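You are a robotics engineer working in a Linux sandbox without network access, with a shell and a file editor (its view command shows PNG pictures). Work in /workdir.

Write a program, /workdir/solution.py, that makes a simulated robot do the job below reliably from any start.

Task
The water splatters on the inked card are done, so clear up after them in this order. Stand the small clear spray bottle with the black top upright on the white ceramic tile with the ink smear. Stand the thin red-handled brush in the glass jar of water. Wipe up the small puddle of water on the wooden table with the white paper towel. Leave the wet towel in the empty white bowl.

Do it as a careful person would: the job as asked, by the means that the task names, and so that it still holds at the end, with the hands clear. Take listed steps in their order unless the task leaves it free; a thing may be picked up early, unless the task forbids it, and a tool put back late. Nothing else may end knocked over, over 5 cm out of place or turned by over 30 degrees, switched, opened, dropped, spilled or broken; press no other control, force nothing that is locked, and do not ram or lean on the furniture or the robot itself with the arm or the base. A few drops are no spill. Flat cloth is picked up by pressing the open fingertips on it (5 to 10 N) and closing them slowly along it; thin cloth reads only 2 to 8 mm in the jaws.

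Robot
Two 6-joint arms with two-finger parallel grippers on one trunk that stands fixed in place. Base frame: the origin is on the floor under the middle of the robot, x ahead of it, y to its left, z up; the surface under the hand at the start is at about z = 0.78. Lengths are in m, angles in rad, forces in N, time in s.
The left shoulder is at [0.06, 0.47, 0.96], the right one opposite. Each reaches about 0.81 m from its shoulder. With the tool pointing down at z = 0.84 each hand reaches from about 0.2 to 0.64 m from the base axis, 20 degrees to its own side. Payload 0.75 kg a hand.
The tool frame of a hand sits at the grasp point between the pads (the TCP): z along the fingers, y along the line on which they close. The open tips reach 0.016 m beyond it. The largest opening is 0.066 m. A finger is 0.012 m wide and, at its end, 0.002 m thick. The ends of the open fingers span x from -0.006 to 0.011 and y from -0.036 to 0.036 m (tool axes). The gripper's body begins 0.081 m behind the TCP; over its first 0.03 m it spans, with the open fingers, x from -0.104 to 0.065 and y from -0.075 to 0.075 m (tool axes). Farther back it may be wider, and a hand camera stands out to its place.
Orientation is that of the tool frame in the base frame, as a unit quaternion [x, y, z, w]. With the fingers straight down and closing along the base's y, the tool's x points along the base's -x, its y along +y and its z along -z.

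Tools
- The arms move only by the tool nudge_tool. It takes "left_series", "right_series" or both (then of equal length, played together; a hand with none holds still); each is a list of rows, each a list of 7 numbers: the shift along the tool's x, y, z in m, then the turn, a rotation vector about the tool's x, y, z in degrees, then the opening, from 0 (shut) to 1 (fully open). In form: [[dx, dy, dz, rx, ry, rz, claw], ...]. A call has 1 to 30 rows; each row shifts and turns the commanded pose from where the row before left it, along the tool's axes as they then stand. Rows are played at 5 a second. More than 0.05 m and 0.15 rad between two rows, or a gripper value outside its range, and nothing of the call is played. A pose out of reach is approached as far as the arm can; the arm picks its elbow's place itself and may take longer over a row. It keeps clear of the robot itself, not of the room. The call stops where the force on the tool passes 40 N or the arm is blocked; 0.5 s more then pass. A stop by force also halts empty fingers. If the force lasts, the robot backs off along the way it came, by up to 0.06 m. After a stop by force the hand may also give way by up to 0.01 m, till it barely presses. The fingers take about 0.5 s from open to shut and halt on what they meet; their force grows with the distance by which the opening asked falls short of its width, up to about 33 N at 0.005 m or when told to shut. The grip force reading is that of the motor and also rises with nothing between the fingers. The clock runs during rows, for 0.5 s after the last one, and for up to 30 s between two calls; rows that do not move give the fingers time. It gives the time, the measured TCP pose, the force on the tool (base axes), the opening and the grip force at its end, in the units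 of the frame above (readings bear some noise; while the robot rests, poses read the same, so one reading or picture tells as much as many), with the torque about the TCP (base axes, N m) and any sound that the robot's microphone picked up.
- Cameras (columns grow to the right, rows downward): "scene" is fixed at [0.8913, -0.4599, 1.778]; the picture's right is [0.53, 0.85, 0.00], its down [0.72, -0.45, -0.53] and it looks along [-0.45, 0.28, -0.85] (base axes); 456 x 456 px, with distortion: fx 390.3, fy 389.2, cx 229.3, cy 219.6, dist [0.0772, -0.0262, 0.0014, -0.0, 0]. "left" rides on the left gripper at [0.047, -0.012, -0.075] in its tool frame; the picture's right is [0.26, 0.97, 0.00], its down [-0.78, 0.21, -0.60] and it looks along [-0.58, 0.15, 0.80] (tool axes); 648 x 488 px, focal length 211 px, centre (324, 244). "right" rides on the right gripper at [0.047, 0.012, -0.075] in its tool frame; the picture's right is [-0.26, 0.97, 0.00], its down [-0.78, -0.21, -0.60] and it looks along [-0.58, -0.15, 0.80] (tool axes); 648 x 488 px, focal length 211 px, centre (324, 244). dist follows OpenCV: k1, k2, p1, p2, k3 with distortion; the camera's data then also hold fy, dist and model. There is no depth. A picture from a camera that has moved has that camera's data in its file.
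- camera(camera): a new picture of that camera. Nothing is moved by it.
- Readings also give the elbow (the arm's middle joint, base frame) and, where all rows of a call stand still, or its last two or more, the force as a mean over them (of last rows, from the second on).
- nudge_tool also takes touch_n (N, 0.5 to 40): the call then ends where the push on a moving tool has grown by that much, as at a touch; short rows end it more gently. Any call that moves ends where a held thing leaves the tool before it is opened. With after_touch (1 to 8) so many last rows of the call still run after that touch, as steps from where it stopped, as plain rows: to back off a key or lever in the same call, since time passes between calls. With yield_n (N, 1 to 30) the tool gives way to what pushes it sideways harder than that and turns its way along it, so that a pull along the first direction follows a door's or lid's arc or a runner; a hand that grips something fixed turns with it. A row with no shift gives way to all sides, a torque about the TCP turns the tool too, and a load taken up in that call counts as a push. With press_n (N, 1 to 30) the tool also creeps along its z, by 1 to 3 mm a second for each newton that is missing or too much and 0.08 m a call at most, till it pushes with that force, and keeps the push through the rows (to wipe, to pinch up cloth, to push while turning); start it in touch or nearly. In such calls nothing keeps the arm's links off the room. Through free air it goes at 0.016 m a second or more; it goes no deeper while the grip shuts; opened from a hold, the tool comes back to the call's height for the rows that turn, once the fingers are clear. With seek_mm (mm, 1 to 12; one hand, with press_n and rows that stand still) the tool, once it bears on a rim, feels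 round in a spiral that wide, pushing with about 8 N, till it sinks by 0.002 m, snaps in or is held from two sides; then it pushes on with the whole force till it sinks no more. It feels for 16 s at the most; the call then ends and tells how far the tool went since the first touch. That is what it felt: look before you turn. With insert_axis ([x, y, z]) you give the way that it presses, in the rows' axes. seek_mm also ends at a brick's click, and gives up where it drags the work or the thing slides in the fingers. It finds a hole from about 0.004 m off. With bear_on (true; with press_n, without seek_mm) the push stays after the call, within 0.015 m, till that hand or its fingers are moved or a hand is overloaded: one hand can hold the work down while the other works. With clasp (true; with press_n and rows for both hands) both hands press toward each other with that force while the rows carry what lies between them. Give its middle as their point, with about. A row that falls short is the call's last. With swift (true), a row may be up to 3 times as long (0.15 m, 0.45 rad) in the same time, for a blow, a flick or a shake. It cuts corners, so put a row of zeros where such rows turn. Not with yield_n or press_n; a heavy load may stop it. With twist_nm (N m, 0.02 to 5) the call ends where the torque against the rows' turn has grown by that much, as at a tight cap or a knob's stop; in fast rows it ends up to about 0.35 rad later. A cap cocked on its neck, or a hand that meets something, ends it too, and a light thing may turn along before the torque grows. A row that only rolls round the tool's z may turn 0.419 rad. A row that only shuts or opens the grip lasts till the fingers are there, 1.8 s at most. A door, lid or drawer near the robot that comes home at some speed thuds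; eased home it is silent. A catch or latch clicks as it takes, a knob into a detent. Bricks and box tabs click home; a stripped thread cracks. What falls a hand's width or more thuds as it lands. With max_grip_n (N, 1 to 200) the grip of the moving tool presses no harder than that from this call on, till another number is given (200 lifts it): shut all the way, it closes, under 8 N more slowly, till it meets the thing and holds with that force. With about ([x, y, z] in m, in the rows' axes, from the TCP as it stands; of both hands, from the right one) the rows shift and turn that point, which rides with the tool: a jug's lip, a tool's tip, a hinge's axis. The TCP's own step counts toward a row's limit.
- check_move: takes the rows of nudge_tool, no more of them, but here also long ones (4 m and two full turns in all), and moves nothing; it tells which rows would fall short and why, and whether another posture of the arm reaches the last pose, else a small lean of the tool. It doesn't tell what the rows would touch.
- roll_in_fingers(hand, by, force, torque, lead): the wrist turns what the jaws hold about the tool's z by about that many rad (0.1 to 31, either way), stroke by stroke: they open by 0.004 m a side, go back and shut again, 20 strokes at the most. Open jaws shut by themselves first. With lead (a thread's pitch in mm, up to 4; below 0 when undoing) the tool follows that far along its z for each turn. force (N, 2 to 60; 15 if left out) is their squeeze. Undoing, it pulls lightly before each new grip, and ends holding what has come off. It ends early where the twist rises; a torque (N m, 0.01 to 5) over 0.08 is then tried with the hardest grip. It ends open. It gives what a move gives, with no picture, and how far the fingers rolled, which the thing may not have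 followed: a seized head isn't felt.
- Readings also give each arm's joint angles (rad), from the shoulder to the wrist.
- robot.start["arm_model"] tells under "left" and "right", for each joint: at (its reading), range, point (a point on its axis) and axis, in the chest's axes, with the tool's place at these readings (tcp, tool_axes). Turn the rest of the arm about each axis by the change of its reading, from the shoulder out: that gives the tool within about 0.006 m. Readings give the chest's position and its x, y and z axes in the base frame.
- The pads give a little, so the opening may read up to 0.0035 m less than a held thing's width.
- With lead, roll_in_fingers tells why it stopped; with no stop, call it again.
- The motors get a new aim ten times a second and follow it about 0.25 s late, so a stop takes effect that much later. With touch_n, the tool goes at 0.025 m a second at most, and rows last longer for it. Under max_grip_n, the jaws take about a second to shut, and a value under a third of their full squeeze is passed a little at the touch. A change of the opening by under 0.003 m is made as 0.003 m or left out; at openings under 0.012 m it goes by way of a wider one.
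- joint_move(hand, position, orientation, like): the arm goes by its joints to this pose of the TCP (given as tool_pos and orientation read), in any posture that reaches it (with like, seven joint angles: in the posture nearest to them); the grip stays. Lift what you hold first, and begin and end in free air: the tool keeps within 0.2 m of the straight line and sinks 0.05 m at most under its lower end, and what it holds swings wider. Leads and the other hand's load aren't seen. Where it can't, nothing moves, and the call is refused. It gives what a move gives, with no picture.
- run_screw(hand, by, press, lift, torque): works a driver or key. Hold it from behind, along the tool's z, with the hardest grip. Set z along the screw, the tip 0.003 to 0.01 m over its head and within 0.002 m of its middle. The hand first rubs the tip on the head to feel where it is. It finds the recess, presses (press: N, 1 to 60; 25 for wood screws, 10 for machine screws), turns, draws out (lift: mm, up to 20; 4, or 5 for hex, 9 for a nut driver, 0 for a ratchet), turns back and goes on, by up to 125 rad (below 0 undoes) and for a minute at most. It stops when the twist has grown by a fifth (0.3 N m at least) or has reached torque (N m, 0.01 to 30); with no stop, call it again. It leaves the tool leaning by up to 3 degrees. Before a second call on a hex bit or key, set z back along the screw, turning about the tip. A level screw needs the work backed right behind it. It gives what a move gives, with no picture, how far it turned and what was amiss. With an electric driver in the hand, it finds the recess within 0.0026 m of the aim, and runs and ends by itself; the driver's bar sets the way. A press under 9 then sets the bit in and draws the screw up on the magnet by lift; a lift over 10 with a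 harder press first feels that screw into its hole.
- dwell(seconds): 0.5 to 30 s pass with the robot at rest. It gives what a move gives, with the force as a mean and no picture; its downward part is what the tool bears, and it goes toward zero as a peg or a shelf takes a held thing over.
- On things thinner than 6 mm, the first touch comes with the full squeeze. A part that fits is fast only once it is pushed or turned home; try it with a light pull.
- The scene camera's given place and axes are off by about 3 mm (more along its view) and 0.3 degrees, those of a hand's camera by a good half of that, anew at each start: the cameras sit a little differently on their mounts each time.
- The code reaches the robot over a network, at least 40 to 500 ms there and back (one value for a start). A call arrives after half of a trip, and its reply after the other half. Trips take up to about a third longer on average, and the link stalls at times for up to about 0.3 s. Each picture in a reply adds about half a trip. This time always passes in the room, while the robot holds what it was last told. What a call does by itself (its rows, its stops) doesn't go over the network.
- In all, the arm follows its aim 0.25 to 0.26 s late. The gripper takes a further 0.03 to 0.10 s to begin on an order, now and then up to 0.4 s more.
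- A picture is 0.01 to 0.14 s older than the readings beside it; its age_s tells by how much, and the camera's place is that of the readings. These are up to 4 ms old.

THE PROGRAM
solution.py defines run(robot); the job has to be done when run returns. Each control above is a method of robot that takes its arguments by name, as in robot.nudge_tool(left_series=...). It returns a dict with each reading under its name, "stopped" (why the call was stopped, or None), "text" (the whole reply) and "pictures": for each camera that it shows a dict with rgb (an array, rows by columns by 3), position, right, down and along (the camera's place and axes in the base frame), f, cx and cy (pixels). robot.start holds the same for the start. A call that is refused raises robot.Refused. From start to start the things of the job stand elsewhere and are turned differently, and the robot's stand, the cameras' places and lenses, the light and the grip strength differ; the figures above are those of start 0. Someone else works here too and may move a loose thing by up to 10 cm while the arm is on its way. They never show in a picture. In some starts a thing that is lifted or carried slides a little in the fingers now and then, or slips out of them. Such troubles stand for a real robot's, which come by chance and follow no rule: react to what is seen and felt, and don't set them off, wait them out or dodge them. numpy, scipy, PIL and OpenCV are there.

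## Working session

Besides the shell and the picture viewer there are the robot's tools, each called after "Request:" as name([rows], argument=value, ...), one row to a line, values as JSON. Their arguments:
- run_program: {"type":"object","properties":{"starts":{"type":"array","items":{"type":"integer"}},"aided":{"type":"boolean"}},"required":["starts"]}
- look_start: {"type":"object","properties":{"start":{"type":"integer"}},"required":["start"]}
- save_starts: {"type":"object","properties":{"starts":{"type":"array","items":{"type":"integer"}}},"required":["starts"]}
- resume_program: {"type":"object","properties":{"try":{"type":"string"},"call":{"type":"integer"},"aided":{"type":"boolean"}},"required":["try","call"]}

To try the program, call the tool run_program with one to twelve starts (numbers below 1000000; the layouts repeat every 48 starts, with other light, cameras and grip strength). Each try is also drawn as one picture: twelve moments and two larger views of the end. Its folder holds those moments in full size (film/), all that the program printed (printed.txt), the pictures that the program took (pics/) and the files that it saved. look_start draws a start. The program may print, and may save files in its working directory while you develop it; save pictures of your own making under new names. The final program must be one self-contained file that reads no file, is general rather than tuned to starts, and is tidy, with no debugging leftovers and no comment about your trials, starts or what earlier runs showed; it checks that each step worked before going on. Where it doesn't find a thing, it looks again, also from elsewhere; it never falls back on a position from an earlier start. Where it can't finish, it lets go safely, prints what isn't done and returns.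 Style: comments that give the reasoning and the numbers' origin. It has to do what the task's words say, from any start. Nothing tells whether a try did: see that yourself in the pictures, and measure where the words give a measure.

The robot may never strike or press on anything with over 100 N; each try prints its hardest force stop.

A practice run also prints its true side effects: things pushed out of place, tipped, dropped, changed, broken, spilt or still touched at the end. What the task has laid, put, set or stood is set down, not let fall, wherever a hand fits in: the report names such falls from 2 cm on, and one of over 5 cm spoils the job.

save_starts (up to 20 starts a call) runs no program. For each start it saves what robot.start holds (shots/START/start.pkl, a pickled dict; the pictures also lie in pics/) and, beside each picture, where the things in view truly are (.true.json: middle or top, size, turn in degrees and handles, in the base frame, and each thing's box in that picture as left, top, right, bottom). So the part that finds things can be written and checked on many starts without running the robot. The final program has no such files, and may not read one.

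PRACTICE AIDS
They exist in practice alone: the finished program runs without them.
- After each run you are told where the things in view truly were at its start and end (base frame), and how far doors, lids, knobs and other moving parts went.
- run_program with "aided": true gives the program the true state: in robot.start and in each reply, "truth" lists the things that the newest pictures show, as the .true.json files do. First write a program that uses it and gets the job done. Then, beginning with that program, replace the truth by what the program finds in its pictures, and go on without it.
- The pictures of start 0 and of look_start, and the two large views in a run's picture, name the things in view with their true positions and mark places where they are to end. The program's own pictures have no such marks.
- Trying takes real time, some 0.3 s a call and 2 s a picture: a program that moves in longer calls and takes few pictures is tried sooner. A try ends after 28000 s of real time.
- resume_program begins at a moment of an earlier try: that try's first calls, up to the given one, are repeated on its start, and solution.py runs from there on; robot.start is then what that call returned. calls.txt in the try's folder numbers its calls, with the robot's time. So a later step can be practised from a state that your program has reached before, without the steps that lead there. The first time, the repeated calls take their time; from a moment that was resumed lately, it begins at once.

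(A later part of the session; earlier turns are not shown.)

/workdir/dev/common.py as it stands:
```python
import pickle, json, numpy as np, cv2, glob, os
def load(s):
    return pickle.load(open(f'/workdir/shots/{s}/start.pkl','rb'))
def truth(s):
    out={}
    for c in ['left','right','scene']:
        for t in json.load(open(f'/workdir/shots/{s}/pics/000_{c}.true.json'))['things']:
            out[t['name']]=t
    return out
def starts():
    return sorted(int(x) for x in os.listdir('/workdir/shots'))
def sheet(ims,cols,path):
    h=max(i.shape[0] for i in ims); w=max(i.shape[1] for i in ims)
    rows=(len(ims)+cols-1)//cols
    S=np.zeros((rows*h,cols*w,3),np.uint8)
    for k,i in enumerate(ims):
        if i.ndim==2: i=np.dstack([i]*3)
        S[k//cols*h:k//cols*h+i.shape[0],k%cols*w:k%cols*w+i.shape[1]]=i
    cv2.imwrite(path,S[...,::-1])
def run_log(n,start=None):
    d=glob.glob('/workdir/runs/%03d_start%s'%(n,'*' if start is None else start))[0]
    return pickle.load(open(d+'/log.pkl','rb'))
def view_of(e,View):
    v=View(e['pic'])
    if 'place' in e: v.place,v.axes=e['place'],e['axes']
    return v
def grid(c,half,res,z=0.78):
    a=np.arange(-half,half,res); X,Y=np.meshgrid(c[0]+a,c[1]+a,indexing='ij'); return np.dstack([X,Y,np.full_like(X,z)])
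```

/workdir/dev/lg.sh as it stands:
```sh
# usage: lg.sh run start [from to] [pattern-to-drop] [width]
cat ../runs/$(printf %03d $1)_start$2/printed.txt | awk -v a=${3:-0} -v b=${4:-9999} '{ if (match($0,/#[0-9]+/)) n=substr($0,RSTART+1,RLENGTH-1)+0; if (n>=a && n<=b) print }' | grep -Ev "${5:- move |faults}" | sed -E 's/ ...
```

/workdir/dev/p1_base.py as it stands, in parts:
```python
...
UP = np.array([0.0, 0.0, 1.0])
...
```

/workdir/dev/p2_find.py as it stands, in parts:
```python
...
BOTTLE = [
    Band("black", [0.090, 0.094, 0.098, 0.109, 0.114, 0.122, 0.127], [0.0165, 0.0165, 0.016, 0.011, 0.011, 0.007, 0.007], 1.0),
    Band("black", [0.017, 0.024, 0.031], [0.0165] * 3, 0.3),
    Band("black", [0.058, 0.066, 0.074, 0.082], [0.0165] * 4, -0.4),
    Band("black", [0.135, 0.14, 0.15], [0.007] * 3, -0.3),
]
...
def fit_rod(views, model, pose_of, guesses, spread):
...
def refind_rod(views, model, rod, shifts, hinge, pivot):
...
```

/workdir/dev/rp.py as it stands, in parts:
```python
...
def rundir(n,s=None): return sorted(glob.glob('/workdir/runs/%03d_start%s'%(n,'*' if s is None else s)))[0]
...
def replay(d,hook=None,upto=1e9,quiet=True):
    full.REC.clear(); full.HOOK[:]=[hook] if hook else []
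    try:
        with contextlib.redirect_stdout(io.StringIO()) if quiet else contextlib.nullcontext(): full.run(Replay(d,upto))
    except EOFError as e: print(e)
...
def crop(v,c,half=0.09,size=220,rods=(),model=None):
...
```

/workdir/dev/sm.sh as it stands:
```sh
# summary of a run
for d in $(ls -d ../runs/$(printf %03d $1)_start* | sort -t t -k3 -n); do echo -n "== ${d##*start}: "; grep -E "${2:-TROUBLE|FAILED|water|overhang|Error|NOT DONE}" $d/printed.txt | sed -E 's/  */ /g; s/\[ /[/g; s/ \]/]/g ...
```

```bash
cd /workdir/dev && sed -n 1,300p p4_job.py
```

```text
Post = namedtuple("Post", "centre radius top")
Load = namedtuple("Load", "arm name rod origin")
MODELS = {"bottle": BOTTLE, "brush": BRUSH}
CLEAR_SCORES = {"jar": 0.55, "bowl": 0.65, "tile": 0.78}
HELD_WIDTHS = {"bottle": (0.024, 0.036), "brush": (0.001, 0.012), "towel": (0.0005, 0.04)}
LEAST_SCORES = {"bottle": 0.5, "brush": 0.5, "jar": 0.5, "bowl": 0.55, "tile": 0.5, "puddle": 0.35, "towel": 0.001}
TRAVEL_HEIGHT = 1.02
WORK_AREA = (GRID[..., 0] > 0.18) & (GRID[..., 0] < 0.85) & (GRID[..., 0] + np.abs(GRID[..., 1]) < 1.15)


def box(xs, ys, zs):
    return list(itertools.product(xs, ys, zs))


def hand_points(opening):
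    half = np.array(box((-0.015, 0.018), [opening / 2 + 0.015], [-0.01])
                    + box((-0.025, 0, 0.028), [opening / 2 + 0.03], (-0.035, -0.055))
                    + box((-0.03, 0, 0.03), (0.015, 0.045, 0.077), (-0.072, -0.095))
                    + box([0.067], [0.022], (-0.068, -0.088))
                    + box((-0.11, -0.085, -0.06), [0.026], (-0.095, -0.135))
                    + box((-0.04, 0.04), [0.035], (-0.15, -0.19, -0.23)))
    return np.vstack([half, half * [1, -1, 1]])


def arm_bodies(arm):
    tcp, axes = arm.pose()
    link = np.array(box(*[(-0.03, 0.03)] * 3))
    hand = hand_points(arm.opening)
    parts = [hand[hand[:, 2] < -0.06]] + [(FINGER + [0, arm.opening / 2, 0]) * [1, side, 1] for side in (1, -1)]
    return [tcp + part @ axes.T for part in parts] + [np.vstack([arm.elbow + link, end + link]) for end in (arm.shoulder, tcp - 0.2 * axes[:, 2])]


def outline(post):
    ring = toward(np.arange(12) * np.pi / 6) * post.radius
    return np.vstack([at(post.centre, z) + ring for z in (TABLE, post.top)])


def zigzag(patch, heading):
    across, along = toward(heading), toward(heading + np.pi / 2)
    offsets, points = patch @ across, []
    for index, lane in enumerate(np.linspace(offsets.max() - 0.01, offsets.min() + 0.01, int(np.ptp(offsets) / 0.02) + 1)):
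        strip = patch[np.abs(offsets - lane) < 0.01] @ along
        if len(strip):
            points += [at(lane * across + end * along, TABLE) for end in (strip.min(), strip.max())[::1 - 2 * (index % 2)]]
    return points


def cheapest(options, what):
    """options: (cost known so far, arm, poses, anything)."""
    best, least = None, 60.0
    for cost, arm, poses, extra in sorted(options, key=lambda option: option[0]):
        for pose in poses:
            if cost < least:
                cost += arm.strain(*pose) / len(poses)
        if cost < least:
            best, least = (arm, poses, extra), cost
    if best is None:
        raise Trouble("no safe way to " + what)
    return best


class Job:
    def __init__(self, robot):
        self.robot = robot
        self.arms = [Arm(robot, "left"), Arm(robot, "right")]
        self.first_scene = View(robot.start["pictures"]["scene"])
        self.posts = {}
        self.clutter = []
        self.last_seen = {}
        self.load = None
        self.crumpled = False
        self.soaked = False
        self.wiped = False

    def other(self, arm):
        return self.arms[arm is self.arms[0]]

    def holds(self, arm):
        return self.load is not None and self.load.arm is arm

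    def clearance(self, points, ignore=None):
        gaps = [np.maximum(points[:, 0] - 0.18, points[:, 2] - 0.835) + 0.008]
        bases = [Post(arm.shoulder, 0.08, 1.0) for arm in self.arms]
        for post in [post for name, post in self.posts.items() if name != ignore] + self.clutter + bases:
            gaps.append(np.maximum(apart(points, post.centre) - post.radius, points[:, 2] - post.top + 0.008))
        return np.min(gaps)

    def crowding(self, poses, opening, ignore=None):
        points = np.vstack([tcp + hand_points(opening) @ axes.T for tcp, axes in poses])
        gap = min(self.clearance(points, ignore), points[:, 2].min() - TABLE + 0.012)
        return (max(0.028 - gap, 0) / 0.005) ** 2

    def travel(self, arm, tcp, axes, claw=1.0, alone=True):
        if alone:
            self.park(self.other(arm))
        claw = None if self.holds(arm) else claw
        here, here_axes = arm.pose()
        if here[2] < TRAVEL_HEIGHT - 0.03:
            arm.move(self.above(arm, here, here_axes))
        if tcp[2] < TRAVEL_HEIGHT - 0.03:
            arm.move(self.above(arm, tcp, axes), axes, 0.035, claw)
        arm.move(tcp, axes, 0.03, claw)

    def above(self, arm, tcp, axes, height=TRAVEL_HEIGHT):
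        point = at(tcp, height)
        while arm.span(point, axes) > 0.56:
            point = point - 0.005 * toward(arm.bearing(point - 0.2 * axes[:, 2]))
        return point

    def park(self, arm):
        side = np.sign(arm.shoulder[1])
        x, y, heading = (0.33, 0.48, 0) if self.holds(arm) else (0.17, 0.27, -0.7)
        rest = np.array([x, y * side, TRAVEL_HEIGHT + 0.02])
        if np.linalg.norm(arm.pose()[0] - rest) > 0.04:
            self.travel(arm, rest, attitude(heading * side, 0), alone=False)

    def scene(self):
        view = View(self.robot.camera(camera="scene")["pictures"]["scene"], self.first_scene.wood)
        return view.without([body for arm in self.arms for body in arm_bodies(arm)])

    def all_eyes(self):
        return [arm.look().without(arm_bodies(self.other(arm))) for arm in (self.load.arm, self.other(self.load.arm))] + [self.scene()]

    def vantage(self, arm, point, distances, keep_from=()):
        options = []
        for distance, swing in itertools.product(distances, np.arange(-100, 101, 25) * DEG):
            heading = arm.bearing(point) + swing
            tcp = at(point, TRAVEL_HEIGHT) - distance * toward(heading)
            axes = attitude(heading, np.arctan2(distance, TRAVEL_HEIGHT - TABLE - 0.02) + 2 * DEG)
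            cost = swing ** 2 + 10 * abs(distance - distances[0]) + self.crowding([(tcp, axes)], FULL_OPENING)
            for body in keep_from:
                cost += (max(0.25 - min(apart(body, tcp), apart(body, tcp - 0.2 * axes[:, 2])), 0) / 0.015) ** 2
            options.append((cost, arm, [(tcp, axes)], None))
        return cheapest(options, "look there")[1][0]

    def overlook(self, point):
        arm = min(self.arms, key=lambda arm: (self.holds(arm), apart(arm.shoulder, point)))
        self.travel(arm, *self.vantage(arm, point, [0.06, 0.02, -0.03, 0.11, 0.17, 0.24, 0.32]))
        view, scene = arm.look().without(arm_bodies(self.other(arm))), self.scene()
        arm.calibrate([view], scene)
        return [view, scene]

    def post_watcher(self, point):
        tcp, axes = self.load.arm.pose()
        arm = self.other(self.load.arm)
        self.travel(arm, *self.vantage(arm, point, [0.25, 0.3, 0.35, 0.4, 0.45], [tcp, tcp - 0.2 * axes[:, 2]]), alone=False)

    def survey(self):
        views = [self.first_scene]
        firsts = {arm: arm.look(self.robot.start) for arm in self.arms}
        for arm in self.arms:
            side = np.sign(arm.shoulder[1])
            own = [firsts[arm]]
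            for x, y, z, heading, lean in [(0.36, 0.42, 1.02, -70, 0), (0.5, 0.25, 1.0, -110, 20), (0.47, 0.1, 1.0, -20, 25), (0.33, 0.05, 1.0, 20, 20)]:
                self.travel(arm, np.array([x, y * side, z]), attitude(heading * side * DEG, lean * DEG))
                own.append(arm.look())
            arm.calibrate(own, self.first_scene)
            views += own
        self.note("bottle", find_standing_bottle(views, WORK_AREA, BOTTLE + [NOT_A_PLUG]))
        purple = chart(views, "purple", 0.03) > 0.3
        self.clutter = [Post(point, 0.02, TABLE + 0.055) for point in GRID[::8, ::8][purple[::8, ::8]]]
        for name in ("jar", "bowl", "tile", "brush", "puddle", "towel"):
            if not self.note(name, self.find(name, views, WORK_AREA)):
                self.seek(name)
        views = self.past_tall_things(views)
        from_puddle = apart(GRID, self.last_seen["puddle"])
        covered = (np.fmax(chart(views, "pale"), chart(views, "wet")) > 0.3) & (from_puddle > 0.06)
        self.not_wood = grow(shrink(blur(covered, 1) > 0.5, 7), 11) | (GRID[..., 0] < 0.225)
        self.look_alikes = grow(shrink(chart(views, "grey") > 0.5, 5), 13) & (apart(GRID, self.last_seen["towel"]) > 0.14)
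        self.water = from_puddle < 0.035

    def past_tall_things(self, views):
        bodies = [outline(post._replace(radius=post.radius + 0.006, top=post.top + 0.004)) for post in self.posts.values()]
        return [view.without(bodies) for view in views]

    def find(self, name, views, allowed):
        if name == "bottle":
            return find_bottle(views, allowed)
        if name == "brush":
            return max(find_lying_brush(views, allowed), find_brush_in_jar(views, self.last_seen["jar"]), key=lambda rod: rod.score)
        if name == "towel":
            return self.find_towel(views, allowed & (apart(GRID, self.last_seen["tile"]) > 0.07))
        return peak(allowed * place_map(self.past_tall_things(views) if name == "puddle" else views, name)[0])

    def find_towel(self, views, allowed):
        if not self.crumpled:
            return largest_sheet((chart(self.past_tall_things(views), "white", 0.005) > 0.5) & allowed)
        outside = largest_sheet((chart(self.past_tall_things(views), "grey", 0.012) > 0.7) & allowed & ~self.look_alikes)
        return max(outside, find_creases(views[0], self.last_seen["bowl"]), key=lambda sheet: sheet.score)

    def note(self, name, found):
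        if found.score < LEAST_SCORES[name]:
            return False
        if name in ("bottle", "brush"):
            centre = at(found.foot + found.axis * {"bottle": 0.065, "brush": 0.086}[name], TABLE)
        else:
            centre = found.centre
        self.last_seen[name] = centre
        if name == "bottle":
            self.posts[name] = Post(centre, BOTTLE_RADIUS, TABLE + 0.14) if found.axis[2] > 0.5 else Post(centre, 0.065, TABLE + 0.04)
        elif name == "brush" and found.axis[2] > 0.5:
            self.posts[name] = Post(found.foot + 0.135 * found.axis, 0.03, TABLE + 0.165)
        elif name == "jar":
            self.posts[name] = Post(centre, JAR_RADIUS, TABLE + JAR_HEIGHT)
        elif name == "bowl":
            self.posts[name] = Post(centre, BOWL_RADIUS, TABLE + BOWL_HEIGHT)
        return True

    def seek(self, name, also=None):
        near = self.last_seen.get(name, np.array([0.42, 0, TABLE]))
        elsewhere = sorted((np.array([x, y, TABLE]) for x in (0.32, 0.55) for y in (-0.36, -0.18, 0, 0.18, 0.36)), key=lambda p: apart(p, near))
        for point in [near] + elsewhere:
            views = self.overlook(point)
            allowed = WORK_AREA & (apart(GRID, point) < 0.2)
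            if also:
                self.revise(also, views)
            found = self.find(name, views, allowed)
            if self.note(name, found):
                return found, views
        raise Trouble("cannot find the " + name)

    def revise(self, name, views):
        """Follow a tile, jar or bowl that may have been moved; False if it is seen to be gone."""
        (scores, sight), distance = place_map(views, name), apart(GRID, self.last_seen[name])
        here, nearby = (peak(scores * (distance < reach)) for reach in (0.01, 0.13))
        print("   still", name, "%.2f %.2f sight %.2f" % (here.score, nearby.score, sight[distance < 0.01].mean()), ((nearby.centre - self.last_seen[name]) * 1e3).round())
        gone = sight[distance < 0.01].mean() > 0.6 and here.score < max(0.7 * nearby.score, 0.25)
        if gone or (nearby.score > CLEAR_SCORES[name] and name != "jar") or here.score == nearby.score > CLEAR_SCORES[name]:
            return self.note(name, nearby)
        return True

    def check_goal(self, name, views):
        before = self.last_seen[name]
        if not self.revise(name, views):
            self.put_back()
            self.seek(name)
            raise Trouble("the %s had to be looked for" % name)
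        if apart(before, self.last_seen[name]) > 0.015:
            raise Trouble("the %s has been moved" % name)

    # Holding

    def lift(self, arm, name, rod, height):
        self.load = Load(arm, name, rod, arm.pose())
        self.check_grip()
        tcp, axes = arm.pose()
        arm.move(self.above(arm, tcp, axes, tcp[2] + height), axes, 0.01)
        self.check_grip()

    def check_grip(self):
        arm, name = self.load[:2]
        self.last_seen[name] = at(arm.pose()[0], TABLE)
        if not HELD_WIDTHS[name][0] < arm.opening < HELD_WIDTHS[name][1]:
            self.load = None
            raise Trouble("the %s is not in the jaws" % name)

    def check_seat(self, views, model, blur_angle):
        self.check_grip()
        arm, _, held, _ = self.load
        tcp, axes = arm.pose()
        shifts = np.array([held.axis * 0.022, [0, 0.004, 0], np.cross(held.axis, [0, 0.005, 0])])
        found = refind_rod(views, model, Rod(tcp + axes @ held.foot, axes @ held.axis, 1), shifts @ axes.T, axes[:, 1] * 24 * DEG, tcp)
        if found.score > 0.55:
            angle = np.arcsin(np.cross(held.axis, found.axis @ axes)[1])
            slide = (found.foot - tcp) @ found.axis - held.foot @ held.axis
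            rotation = turn([0, angle - np.clip(angle, -blur_angle, blur_angle), 0])
            foot = held.foot + (slide - np.clip(slide, -0.006, 0.006)) * held.axis
            self.load = self.load._replace(rod=Rod(rotation @ foot, rotation @ held.axis, found.score))

    def let_go(self):
        arm, name = self.load[:2]
        self.check_grip()
        tcp, axes = arm.pose()
        self.load = None
        arm.jaws(min(arm.opening / FULL_OPENING + (0.33 if name == "brush" else 0.5), 1), 5)
        arm.move(tcp - 0.08 * axes[:, 2], axes, 0.01)

    def put_back(self):
        arm, _, _, (tcp, axes) = self.load
        self.travel(arm, tcp + UP * 0.03, axes)
        arm.move(tcp, axes, 0.005)
        self.let_go()

    def recover(self):
        for arm in self.arms:
            arm.jaws(arm.claw, 2)
            if self.holds(arm):
                try:
                    self.check_grip()
                except Trouble:
                    pass
            tcp, axes = arm.pose()
            if tcp[2] > TRAVEL_HEIGHT - 0.03:
                continue
            if self.holds(arm):
                arm.move(self.above(arm, tcp, axes, max(tcp[2], self.load.origin[0][2] + 0.04)), axes, 0.01)
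            else:
                if arm.claw == 0 and arm.opening > 0.0005:
```

```bash
cd /workdir/dev && sed -n 301,600p p4_job.py
```

```text
                    arm.jaws(min(arm.opening / FULL_OPENING + 0.2, 1), 2)
                arm.move(tcp - 0.05 * axes[:, 2], axes, 0.01)

    # Standing things

    def stance(self, held, base, heading, tilt):
        lean = np.arctan2(-held.axis[0], -held.axis[2]) - tilt
        axes = attitude(heading, lean)
        foot = base - 0.04 * np.tan(tilt) * toward(heading)
        return foot - axes @ held.foot, axes

    def stance_options(self, arm, held, base, tilts, rise, opening, ignore):
        for swing, tilt in itertools.product(np.arange(-120, 121, 12) * DEG, tilts):
            heading = arm.bearing(base) + swing
            tcp, axes = self.stance(held, base, heading, tilt)
            poses = [(tcp, axes), (tcp + rise * axes @ held.axis, axes), (tcp - 0.06 * axes[:, 2], axes)]
            cost = 0.5 * swing ** 2 + ((tilt - tilts[0]) / (10 * DEG)) ** 2 + self.crowding(poses, opening, ignore)
            yield cost, arm, poses, (heading, tilt)

    def close_in(self, arm, name, rod, held, axes, standoffs, shifts, hinge):
        retreat = arm.pose()
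        offset = heading_of(axes[:, 1]) - heading_of(rod.axis)
        for index, standoff in enumerate(standoffs):
            if index:
                arm.settle(rod.foot - axes @ held.foot + standoff, axes, 0.008)
            found = refind_rod([arm.look()], MODELS[name], rod, shifts, hinge, rod.foot + 0.1 * rod.axis)
            if found.score < 0.6 or (index and apart(found.foot + 0.1 * found.axis, rod.foot + 0.1 * rod.axis) > 0.015):
                arm.move(*retreat, step=0.012)
                raise Trouble("the %s is no longer where it was" % name)
            rod = found
            if hinge.any():
                axes = turn(UP * (offset + heading_of(rod.axis) - heading_of(axes[:, 1]))) @ axes
        return rod.foot - axes @ held.foot, axes

    def pick_standing_bottle(self, bottle):
        options = []
        for arm, lean in itertools.product(self.arms, np.arange(30, 76, 7.5) * DEG):
            upright = attitude(0, lean).T @ UP
            held = Rod(-0.072 * upright + [0.002, 0, 0.002], upright, 1)
            try:
                _, poses, _ = cheapest(self.stance_options(arm, held, self.on_tile(arm), [0], 0.03, FULL_OPENING, "bottle"), "reach the tile")
            except Trouble:
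                continue
            later = arm.strain(*poses[0]) + self.crowding(poses, FULL_OPENING, "bottle")
            for swing in np.arange(-120, 121, 12) * DEG:
                axes = attitude(arm.bearing(bottle.foot) + swing, lean)
                poses = [(bottle.foot - axes @ held.foot - back * axes[:, 2], axes) for back in (0, 0.05, 0.1)]
                cost = later + 0.5 * swing ** 2 + ((lean - 45 * DEG) / (15 * DEG)) ** 2 + self.crowding(poses, FULL_OPENING, "bottle")
                options.append((cost, arm, poses[::2], held))
        arm, [_, (start, axes)], held = cheapest(options, "grasp the bottle")
        self.travel(arm, start, axes)
        tcp, axes = self.close_in(arm, "bottle", bottle, held, axes, [-back * axes[:, 2] for back in (0.1, 0.04, 0)],
                                  np.diag([0.02, 0.02, 0.003]), np.zeros(3))
        if np.linalg.norm(tcp - arm.pose()[0]) > 0.003:
            arm.settle(tcp, axes, 0.004)
        arm.jaws(0.0, 4, max_grip_n=25)
        self.lift(arm, "bottle", held, 0.04)

    def on_tile(self, arm):
        centre = at(self.last_seen["tile"], TABLE + TILE_HEIGHT)
        return centre - toward(arm.bearing(centre)) * np.clip(apart(centre, arm.shoulder) - 0.74, 0, 0.01)

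    def reach_for_lying(self, name, rod, grips, leans, opening, height):
        options = []
        for arm, grip, lean, tilt in itertools.product(self.arms, grips, leans, np.array([0, 8, -8, 16, -16, 24, -24]) * DEG):
            axes = turn(rod.axis * tilt) @ attitude(heading_of(rod.axis), -lean)
            tcp = at(rod.foot + (grip + 0.006) * rod.axis, TABLE + height) - axes @ [-0.006, 0, 0.016]
            tcp -= axes[:, 2] * np.tan(abs(tilt)) * (opening / 2 + 0.004)
            poses = [(tcp - back * axes[:, 2], axes) for back in (0, 0.04, 0.08)] + [(tcp - 0.08 * axes[:, 2] + UP * 0.05, axes)]
            cost = (((grip - grips[0]) / 0.015) ** 2 + ((lean - leans[0]) / (10 * DEG)) ** 2 + (tilt / (8 * DEG)) ** 2
                    + self.crowding(poses, opening, name))
            options.append((cost, arm, poses[::2], None))
        arm, [(tcp, axes), (start, _)], _ = cheapest(options, "grasp the " + name)
        held = Rod(axes.T @ (rod.foot - tcp), axes.T @ rod.axis, 1)
        self.travel(arm, start, axes, opening / FULL_OPENING)
        tcp, axes = self.close_in(arm, name, rod, held, axes, [start - tcp, UP * 0.03, UP * 0.006],
                                  np.eye(2, 3) * 0.02, UP * 6 * DEG)
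        return arm, held, tcp, axes

    def bottle_step(self):
        if not self.load:
            bottle, _ = self.seek("bottle", also="tile")
            if bottle.axis[2] > 0.5 and apart(bottle.foot, self.last_seen["tile"]) < 0.036:
                return True
            if bottle.axis[2] > 0.5:
                self.pick_standing_bottle(bottle)
            else:
                arm, held, tcp, axes = self.reach_for_lying("bottle", bottle, [0.068], np.array([32, 25, 38]) * DEG, FULL_OPENING, 0.005)
                arm.move(tcp, axes, 0.005)
                arm.jaws(0.0, 4, max_grip_n=25)
                self.lift(arm, "bottle", held, 0.12)
        arm = self.load.arm
        _, [_, over, _], (heading, _) = cheapest(self.stance_options(arm, self.load.rod, self.on_tile(arm), [0], 0.03, FULL_OPENING, "bottle"), "reach the tile")
        self.carry(arm, *over)
        self.post_watcher(self.last_seen["tile"])
        for rise in (0.018, 0.004):
            views = self.all_eyes()
            self.check_goal("tile", views)
            self.check_seat(views[:1], HELD_BOTTLE, 5 * DEG)
            tcp, axes = self.stance(self.load.rod, self.on_tile(arm), heading, 0)
            arm.move(tcp + UP * rise, axes, 0.004)
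        arm.touch_down(2)
        self.let_go()
        return False

    def carry(self, arm, tcp, axes):
        self.park(self.other(arm))
        here, here_axes = arm.pose()
        swing = turn_of(axes @ here_axes.T)
        body = self.load.rod.foot + np.outer([0, 0.04, 0.08], self.load.rod.axis)
        options = []
        for aside, rise in [(0, 0), (0.05, 0), (-0.05, 0), (0.1, 0), (-0.1, 0), (0, 0.05), (0, 0.1)]:
            detour = aside * unit(np.cross(UP, tcp - here)) + rise * UP
            way = [(here + detour, here_axes), (tcp + detour * [0, 0, 1], axes), (tcp, axes)]
            poses = [(here + detour * part, here_axes) for part in (0.5, 1)]
            poses += [(way[0][0] + part * (way[1][0] - way[0][0]), turn(swing * part) @ here_axes) for part in np.linspace(0.1, 1, 10)]
            gap = self.clearance(np.vstack([p + body @ a.T for p, a in poses]), "bottle") - BOTTLE_RADIUS
            cost = 20 * abs(aside) + 50 * rise + self.crowding(poses, 0.033, "bottle") + (max(0.025 - gap, 0) / 0.005) ** 2
            options.append((cost, arm, way, None))
        for point, point_axes in cheapest(options, "carry the bottle")[1]:
            if np.linalg.norm(point - arm.pose()[0]) > 0.01:
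                arm.move(point, point_axes, 0.018)

    def brush_step(self):
        if not self.load:
            brush, _ = self.seek("brush", also="jar")
            if brush.axis[2] > 0.5:
                return True
            arm, held, tcp, axes = self.reach_for_lying("brush", brush, [0.112, 0.124, 0.136], np.array([25, 18, 10, 3, -5, 32]) * DEG, 0.025, 0)
            arm.jaws(0.21, 2)
            arm.touch_down(3)
            arm.jaws(0.0, 1, press=3, max_grip_n=200)
            held = held._replace(foot=held.foot + (tcp - arm.pose()[0]) @ axes * [1, 0, 1])
            self.lift(arm, "brush", held, 0.06)
        arm = self.load.arm
        base = at(self.last_seen["jar"], TABLE + 0.01)
        _, [_, over, _], (heading, tilt) = cheapest(self.stance_options(arm, self.load.rod, base, np.array([15, 8, 22, 0]) * DEG, 0.115, 0.025, "jar"), "reach the jar")
        self.travel(arm, *over)
        self.post_watcher(base)
        for rise in (0.095, 0.04, 0.0):
            views = self.all_eyes()
            self.check_goal("jar", views[1:])
            self.check_seat(views, BRUSH, 2 * DEG)
            tcp, axes = self.stance(self.load.rod, at(self.last_seen["jar"], base[2]), heading, tilt)
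            arm.move(tcp + rise * axes @ self.load.rod.axis, axes, 0.008)
        self.let_go()
        return False

    # The towel

    def pinch_options(self, towel, wiper):
        depth = ndimage.distance_transform_edt(towel.mask) * CELL
        inner = GRID[depth > min(0.02, 0.6 * depth.max())]
        spread, directions = np.linalg.eigh(np.cov(GRID[towel.mask][:, :2].T))
        for arm, nearer in itertools.product(self.arms, (0, 0.015, 0.03, 0.06)):
            point = inner[np.argmin(apart(inner, towel.centre - nearer * toward(arm.bearing(towel.centre))))]
            for swing, lean in itertools.product(np.arange(-90, 91, 15) * DEG, np.array([0, 12, 22, 32, 42]) * DEG):
                axes = attitude(arm.bearing(point) + swing, lean)
                tcp = point - axes @ [0.011, 0, 0.016] + UP * 0.002
                askew = 1 - (axes[:2, 1] @ directions[:, 1]) ** 2
                cost = ((25 if self.soaked else 2) * (arm is not wiper) + (apart(point, towel.centre) / 0.015) ** 2 + (lean / (22 * DEG)) ** 2 + 0.3 * swing ** 2
                        + 4 * askew * (1 - spread[0] / spread[1]) + self.crowding([(tcp, axes), (tcp + 0.06 * UP, axes)], FULL_OPENING))
                yield cost, arm, [(tcp, axes)], point

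    def pinch_towel(self, wiper):
        towel, _ = self.seek("towel")
        arm, [(tcp, axes)], point = cheapest(self.pinch_options(towel, wiper), "pinch the towel")
        self.travel(arm, tcp + 0.07 * UP, axes)
        arm.move(tcp + 0.012 * UP, axes, 0.008)
        paper = chart([arm.look()], "grey", 0.004)[shrink(towel.mask, 7) & (apart(GRID, point) < 0.08)]
        print("   paper", np.nanmean(paper), np.isfinite(paper).mean())
        arm.touch_down(6)
        arm.jaws(0.0, 10, press=6, max_grip_n=200)
        self.crumpled = True
        self.lift(arm, "towel", None, 0.18)

    def take_towel(self):
        wiper = min(self.arms, key=lambda arm: apart(arm.shoulder, self.last_seen["bowl"]))
        for _ in range(3):
            if not self.load:
                self.pinch_towel(wiper)
            if self.holds(wiper) and self.soaked:
                return
            self.lower_towel([self.last_seen["puddle"]])
            self.let_go()
            self.soaked = True
        raise Trouble("the towel is out of the wiping hand's reach")

    def lower_towel(self, way):
        arm, options = self.load.arm, []
        pinched_lean = np.arccos(-self.load.origin[1][2, 2])
        for lean, swing in itertools.product(np.array([0, 12, 24, 34]) * DEG, np.array([0, 30, -30, 60, -60]) * DEG):
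            axes = attitude(arm.bearing(way[0]) + swing, lean)
            poses = [(point - axes @ [0.011, 0, 0.016] + UP * 0.002, axes) for point in way]
            by_reach = sorted(poses, key=lambda pose: arm.span(*pose))
            cost = ((lean - pinched_lean) / (20 * DEG)) ** 2 + swing ** 2 + self.crowding(poses, 0.005)
            options.append((cost, arm, [poses[0], by_reach[0], by_reach[-1]], None))
        tcp, axes = cheapest(options, "wipe")[1][0]
        self.travel(arm, self.above(arm, tcp, axes), axes)
        arm.move(tcp + UP * 0.01, axes, 0.012)

    def look_for_water(self):
        centre = self.last_seen["puddle"]
        wet, judged = find_water(self.past_tall_things(self.overlook(centre))[0], ~self.not_wood)
        self.water = np.where(judged, wet, self.water) & (apart(GRID, centre) < (0.13 if self.wiped else 0.07))
        print("   water", self.water.sum() * CELL ** 2 * 1e4, judged[apart(GRID, centre) < 0.05].mean())

    def wipe_step(self):
        self.look_for_water()
        if self.wiped and self.water.sum() * CELL ** 2 < 1e-4:
            return True
        self.take_towel()
        arm, centre = self.load.arm, self.last_seen["puddle"]
        room = ~grow(self.not_wood, 21)
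        for post in self.posts.values():
            room &= apart(GRID, post.centre) > post.radius + 0.055
        patch = GRID[(grow(self.water, 13) & room) | (apart(GRID, centre) < 0.015)]
        way = [centre]
        for heading in (arm.bearing(centre), arm.bearing(centre) + np.pi / 2):
            way += min(zigzag(patch, heading), zigzag(patch, heading)[::-1], key=lambda points: apart(points[0], way[-1]))
        way.append(centre)
        self.lower_towel(way)
        arm.touch_down(3)
        tcp, axes = arm.pose()
        rows = []
        for begin, end in zip(way, way[1:]):
            count = int(apart(begin, end) / 0.008) + 1
            rows += [np.r_[axes.T @ (end - begin) / count, 0, 0, 0, 0]] * count
        self.wiped = True
        arm.play(rows, press_n=3, insert_axis=(-axes[2]).tolist())
        arm.move(self.above(arm, tcp, axes), axes, 0.015)
        self.check_grip()
        return False

    def bowl_step(self):
        if not self.load:
            towel, views = self.seek("towel", also="bowl")
            distance = apart(GRID, self.last_seen["bowl"])
            overhang = (chart(views, "grey", BOWL_HEIGHT) > 0.5) & (distance > BOWL_RADIUS + 0.005) & (distance < BOWL_RADIUS + 0.03)
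            print("   overhang", overhang.sum() * CELL ** 2 * 1e4)
            if apart(towel.centre, self.last_seen["bowl"]) < 0.055:
                return True
            self.take_towel()
        arm, bowl = self.load.arm, self.last_seen["bowl"]
        axes = attitude(arm.bearing(bowl), 0)
        self.travel(arm, at(bowl, TABLE + 0.19), axes)
        self.post_watcher(bowl)
        for height in (0.1, 0.036):
            self.check_goal("bowl", self.all_eyes())
            arm.move(at(self.last_seen["bowl"], TABLE + height) - 0.008 * axes[:, 0], axes, 0.012)
        self.let_go()
        return False


def run(robot):
    job = Job(robot)
    job.survey()
    for step in (job.bottle_step, job.brush_step, job.wipe_step, job.bowl_step):
        for _ in range(6):
            try:
                if step():
                    print("DONE", step.__name__)
                    break
            except Trouble as trouble:
                print("TROUBLE", trouble)
                job.recover()
        else:
            print("FAILED", step.__name__)
            if job.load and job.load.name != "towel":
                job.put_back()
    for arm in job.arms:
        job.park(arm)
```

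```bash
cd /workdir/dev && sh sm.sh 15; sh lg.sh 15 11 0 45
```

```text
== 11: TROUBLE the bottle is no longer where it was|TROUBLE the bottle is no longer where it was|TROUBLE the bottle is no longer where it was|TROUBLE the bottle is no longer where it was|TROUBLE the bottle is no longer where it was|TROUBLE the bottle is no longer where it was|FAILED bottle_step| water 28.062 1.0| water 0.0 1.0| overhang 0.0|
== 17: TROUBLE the tile had to be looked for| water 29.187 1.0|TROUBLE the fingertips do not meet the table| water 4.125 1.0| water 0.0 1.0| overhang 0.0|
== 18:  water 28.687 1.0| water 0.0 1.0| overhang 0.0|
== 19:  water 25.562 1.0|TROUBLE the fingertips do not meet the table| water 7.250 1.0| water 0.0 1.0| overhang 0.0|
== 20: TROUBLE the bottle is no longer where it was| water 27.375 1.0|TROUBLE the fingertips do not meet the table| water 3.625 1.0| water 0.0 1.0| overhang 0.0|
== 21:  water 28.687 1.0| water 0.0 1.0| overhang 0.0|
== 22:  water 28.125 1.0| water 0.0 1.0| overhang 0.0|
== 24:  water 27.0 1.0| water 0.0 1.0| overhang 0.0|
 #18 note bottle True .855 [.425 -.007 .78] [0 0 1] TRUE [.42 .0 .831] tilt 0
 #18 note jar True .563 [.388 -.13 .78] TRUE [.382 -.122 .823] tilt 0
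 #18 note bowl True .703 [.37 .492 .78] TRUE [.367 .5 .803] tilt 0
 #18 note tile True .865 [.66 -.1 .78] TRUE [.656 -.094 .783] tilt 0
 #18 note brush True .679 [.298 -.382 .78] [-.974 -.227 0] TRUE [.291 -.375 .784] tilt 0
 #18 note puddle True 1.049 [.403 .177 .78] 
 #18 note towel True .027 [.623 .091 .78] TRUE [.62 .096 .784] tilt None z .787
 still tile .87 .87 sight 1.82 [0 0 0]
 #21 note tile True .869 [.66 -.1 .78] TRUE [.656 -.094 .783] tilt 0
 #21 note bottle True .879 [.427 -.007 .78] [0 0 1] TRUE [.42 .0 .831] tilt 0
 #24 refind bottle .89 c [.422 -.007 .831] d [-4 -0 -4] ang .0 tilt 0 TRUE [.42 .0 .831] tilt 0
 #26 refind bottle .93 c [.44 -.012 .829] d [17 -5 -1] ang .0 tilt 0 TRUE [.42 .0 .831] tilt 0
TROUBLE the bottle is no longer where it was
#28 84s l jaws (1.0 2)  [.167 .273 1.039] q[1.1 -.5 2.1 0 1.5 .4] F[1 -1 -1] o.0660
#29 85s r jaws (1.0 2)  [.348 .005 .922] q[1.4 .7 1.2 -1 1.3 1.8] F[2 5 -6] o.0660
 still tile .87 .87 sight 1.86 [0 2 0]
 #34 note tile True .871 [.66 -.098 .78] TRUE [.656 -.094 .783] tilt 0
 #34 note bottle True .891 [.426 -.007 .78] [0 0 1] TRUE [.42 .0 .831] tilt 0
 #37 refind bottle .89 c [.423 -.008 .831] d [-3 -1 -4] ang .0 tilt 0 TRUE [.42 .0 .831] tilt 0
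 #41 refind bottle .94 c [.442 -.013 .83] d [19 -5 -1] ang .0 tilt 0 TRUE [.42 .0 .831] tilt 0
TROUBLE the bottle is no longer where it was
#43 106s l jaws (1.0 2)  [.167 .273 1.04] q[1.1 -.5 2.1 0 1.5 .4] F[0 -2 0] o.0660
#44 107s r jaws (1.0 2)  [.348 -0 .915] q[1.4 .7 1.2 -1 1.3 1.8] F[5 19 -5] o.0660
```

```bash
cd /workdir/dev && cat show.py rp.py; sh lg.sh 15 11 19 30 xxxx 200; python show.py 15:11 24 26
```

```text
import sys,glob,cv2; from common import sheet
n,*s=sys.argv[1].split(':'); d=sorted(glob.glob('/workdir/runs/%03d_start%s'%(int(n),s[0] if s else '*')))[0]
import pickle; R=pickle.load(open(d+'/rec.pkl','rb')); F=dict(zip([i for i,r in enumerate(R) if r[0]=='camera'],sorted(glob.glob(d+'/pics/*.png'))[3:]))
idx=[]
for a in sys.argv[2:]:
    if '-' in a: lo,hi=map(int,a.split('-')); idx+=[i for i in F if lo<=i<=hi]
    else: idx.append(int(a))
idx=idx or list(F)
sc=1 if len(idx)<=3 else 0.7 if len(idx)<=12 else 0.47 if len(idx)<=30 else 0.35
ims=[]
for i in idx:
    im=cv2.resize(cv2.imread(F[i])[...,::-1],None,fx=sc,fy=sc,interpolation=cv2.INTER_AREA); cv2.putText(im,str(i)+F[i].split('_')[-1][0],(5,20),0,.7,(255,255,0),2); ims.append(im)
sheet(ims,{1:3,.7:4,.47:6,.35:8}[sc],'/workdir/dev/a.png')
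# offline replay of a recorded run
import pickle,glob,cv2,sys,numpy as np,io,contextlib
from common import sheet
import full; from full import *
def rundir(n,s=None): return sorted(glob.glob('/workdir/runs/%03d_start%s'%(n,'*' if s is None else s)))[0]
def rec(d): return pickle.load(open(d+'/rec.pkl','rb'))
def files(d,R): return dict(zip([i for i,r in enumerate(R) if r[0]=='camera'],sorted(glob.glob(d+'/pics/*.png'))[3:]))
def reply(d,R,i):
    rep=dict(R[i][2]); rep['pictures']={c:dict(p,rgb=cv2.imread(files(d,R)[i] if i else d+'/pics/000_%s.png'%c)[...,::-1].copy()) for c,p in rep['pictures'].items()}; return rep
class Replay:
    replay=True
    class Refused(Exception): pass
    def __init__(s,d,upto=1e9): s.d=d; s.R=rec(d); s.i=0; s.start=reply(d,s.R,0); s.upto=upto
    def __getattr__(s,name):
        def call(**kw):
            s.i+=1
            if s.i>=len(s.R) or s.i>s.upto or s.R[s.i][0]!=name or kw.get('camera')!=s.R[s.i][1].get('camera'): raise EOFError('diverged at %d'%s.i)
            return reply(s.d,s.R,s.i)
        return call
def replay(d,hook=None,upto=1e9,quiet=True):
    full.REC.clear(); full.HOOK[:]=[hook] if hook else []
    try:
        with contextlib.redirect_stdout(io.StringIO()) if quiet else contextlib.nullcontext(): full.run(Replay(d,upto))
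    except EOFError as e: print(e)
def eyes(d,want=lambda e:True):
    R=rec(d); F=files(d,R); p=d+'/eyes.pkl'
    import os
    if not os.path.exists(p): p='/workdir/dev/eyes/'+os.path.basename(d)+'.pkl'
    for e in pickle.load(open(p,'rb')):
        if not want(e): continue
        vs=[]
        for i,pl,ax,op,wood in e['views']:
            pic=dict(list(R[i][2]['pictures'].values())[0],rgb=cv2.imread(F[i])[...,::-1].copy()); v=View(pic,wood); v.place,v.axes=pl,ax
            v.open=np.unpackbits(op)[:v.open.size].reshape(v.open.shape).astype(np.float32); v.free=v.free*v.open; vs.append(v)
        yield dict(e,views=vs,idx=e['views'][-1][0],masks={k:np.unpackbits(m)[:GRID[...,0].size].reshape(GRID.shape[:2])>0 for k,m in e['masks'].items()})
def rundirs(*ns): return [d for n in ns for d in sorted(glob.glob('/workdir/runs/%03d_start*'%n),key=lambda d:int(d.split('start')[1]))]
def crop(v,c,half=0.09,size=220,rods=(),model=None):
    p=v.project(np.array([c]))[0]; h=half*v.focal[0]/max(np.dot(c-v.place,v.axes[:,2]),0.02); k=size/2/h
    M=np.array([[k,0,size/2-k*p[0]],[0,k,size/2-k*p[1]]]); im=cv2.warpAffine((v.rgb*(0.6+0.4*v.open[...,None])+[0,0,40]*(1-v.open[...,None])).astype(np.uint8),M,(size,size),flags=cv2.INTER_CUBIC)
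    for rod,col in zip(rods,[(0,255,0),(255,0,0)]):
        for b in model:
            if b.weight<0: continue
            for hh,r in zip(b.heights,b.radii):
                cc=rod.foot+rod.axis*hh; sd=unit(np.cross(rod.axis,cc-v.place))
                for q in v.project(np.array([cc+sd*r,cc-sd*r])): cv2.circle(im,tuple(int(x) for x in M@[q[0],q[1],1]),1,col,-1)
    return im
#19 72s r move [.388 -.054 1.02] err [1 -2 -1] .5 lean 17 q[.9 .4 1.2 -.1 1.2 .1] F[14 20 5] o.0660
 faults r [-1.1 .2 -.7 3.8 .7 -1.8 -.6 0 1.1] [9 -11 -0 1 2 -1]
 still tile .87 .87 sight 1.82 [0 0 0]
 #21 note tile True .869 [.66 -.1 .78] TRUE [.656 -.094 .783] tilt 0
 #21 note bottle True .879 [.427 -.007 .78] [0 0 1] TRUE [.42 .0 .831] tilt 0
#22 77s r move [.348 .005 1.02] err [-2 2 -3] .8 lean 53 q[1.4 .6 1.1 -1 1.4 1.6] F[-1 -5 4] o.0660
#23 78s r move [.348 .005 .919] err [2 -1 2] .8 lean 53 q[1.4 .7 1.2 -1 1.3 1.8] F[-1 5 5] o.0660
 #24 refind bottle .89 c [.422 -.007 .831] d [-4 -0 -4] ang .0 tilt 0 TRUE [.42 .0 .831] tilt 0
#25 81s r move [.39 -.003 .878] err [0 0 -1] .6 lean 52 q[1.3 .8 1.2 -1.1 1.2 1.9] F[-5 -12 4] o.0660
 #26 refind bottle .93 c [.44 -.012 .829] d [17 -5 -1] ang .0 tilt 0 TRUE [.42 .0 .831] tilt 0
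#27 83s r move [.35 .004 .921] err [-1 1 0] .3 lean 53 q[1.4 .7 1.2 -1 1.3 1.8] F[1 2 -8] o.0660
TROUBLE the bottle is no longer where it was
#28 84s l jaws (1.0 2)  [.167 .273 1.039] q[1.1 -.5 2.1 0 1.5 .4] F[1 -1 -1] o.0660
#29 85s r jaws (1.0 2)  [.348 .005 .922] q[1.4 .7 1.2 -1 1.3 1.8] F[2 5 -6] o.0660
#30 87s r move [.309 .011 .952] err [0 0 -1] .4 lean 53 q[1.4 .7 1.2 -1 1.4 1.8] F[0 -1 -9] o.0660
```

View /workdir/dev/a.png

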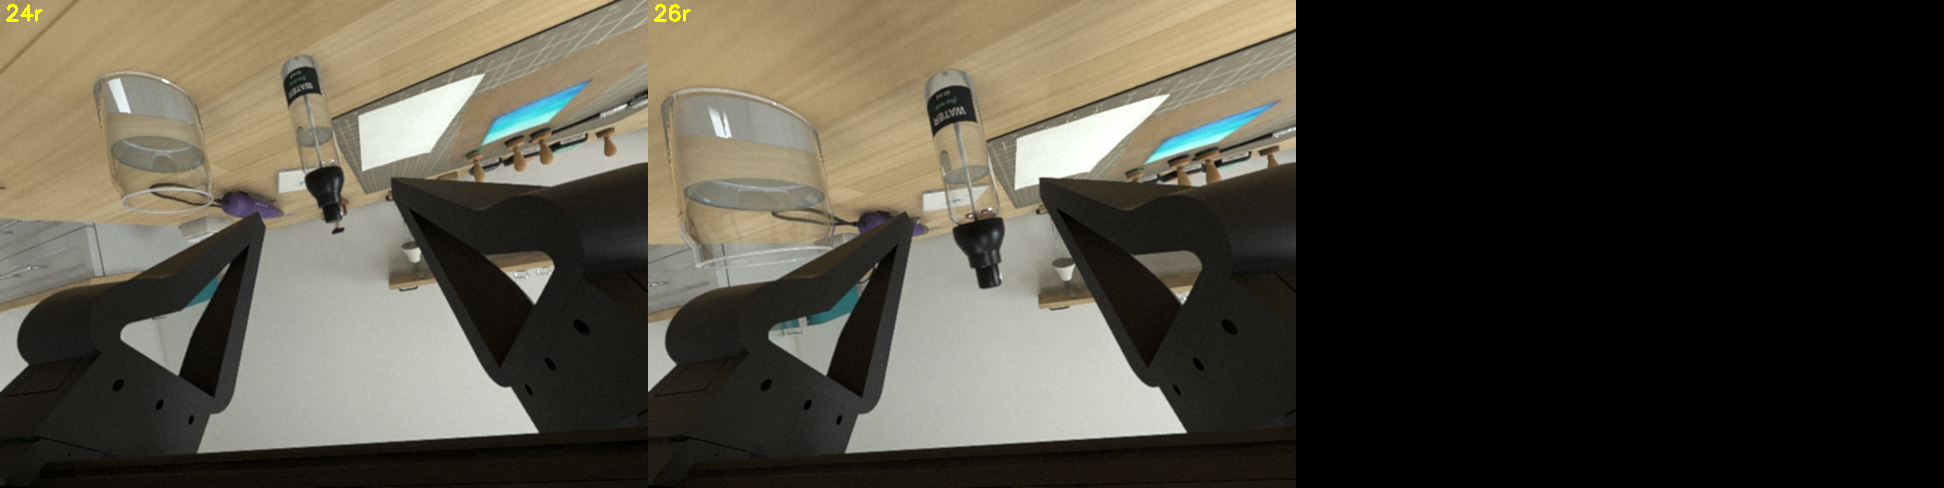

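```bash
cd /workdir/dev && cat > c1.py <<'E'
from rp import *
import sys
ims=[]
def hook(name,r,a,k):
    if name=='refind_rod' and a[1] is BOTTLE:
        v=a[0][0]; ims.append(crop(v,r.foot+0.065*r.axis,0.085,420,[r,a[2]],BOTTLE))
        free=refind_rod.__closure__[1].cell_contents if 0 else None
        r2=fit_rod(a[0],BOTTLE,lambda p:(p,UP),r.foot+np.random.default_rng(0).uniform(-.02,.02,(3000,3)),[.004]*3)
        print(len(full.REC)-1,r.foot,round(r.score,2),'free',r2.foot,round(r2.score,2),'cam',v.place)
for s in sys.argv[1:]:
    n,s,u=map(int,s.split(':')); replay(rundir(n,s),hook,u)
sheet(ims,4,'a.png')
E
time python c1.py 15:11:27 15:20:32
```

```text
diverged at 28
diverged at 33
real	1m38.163s
user	1m41.573s
sys	0m2.692s
```

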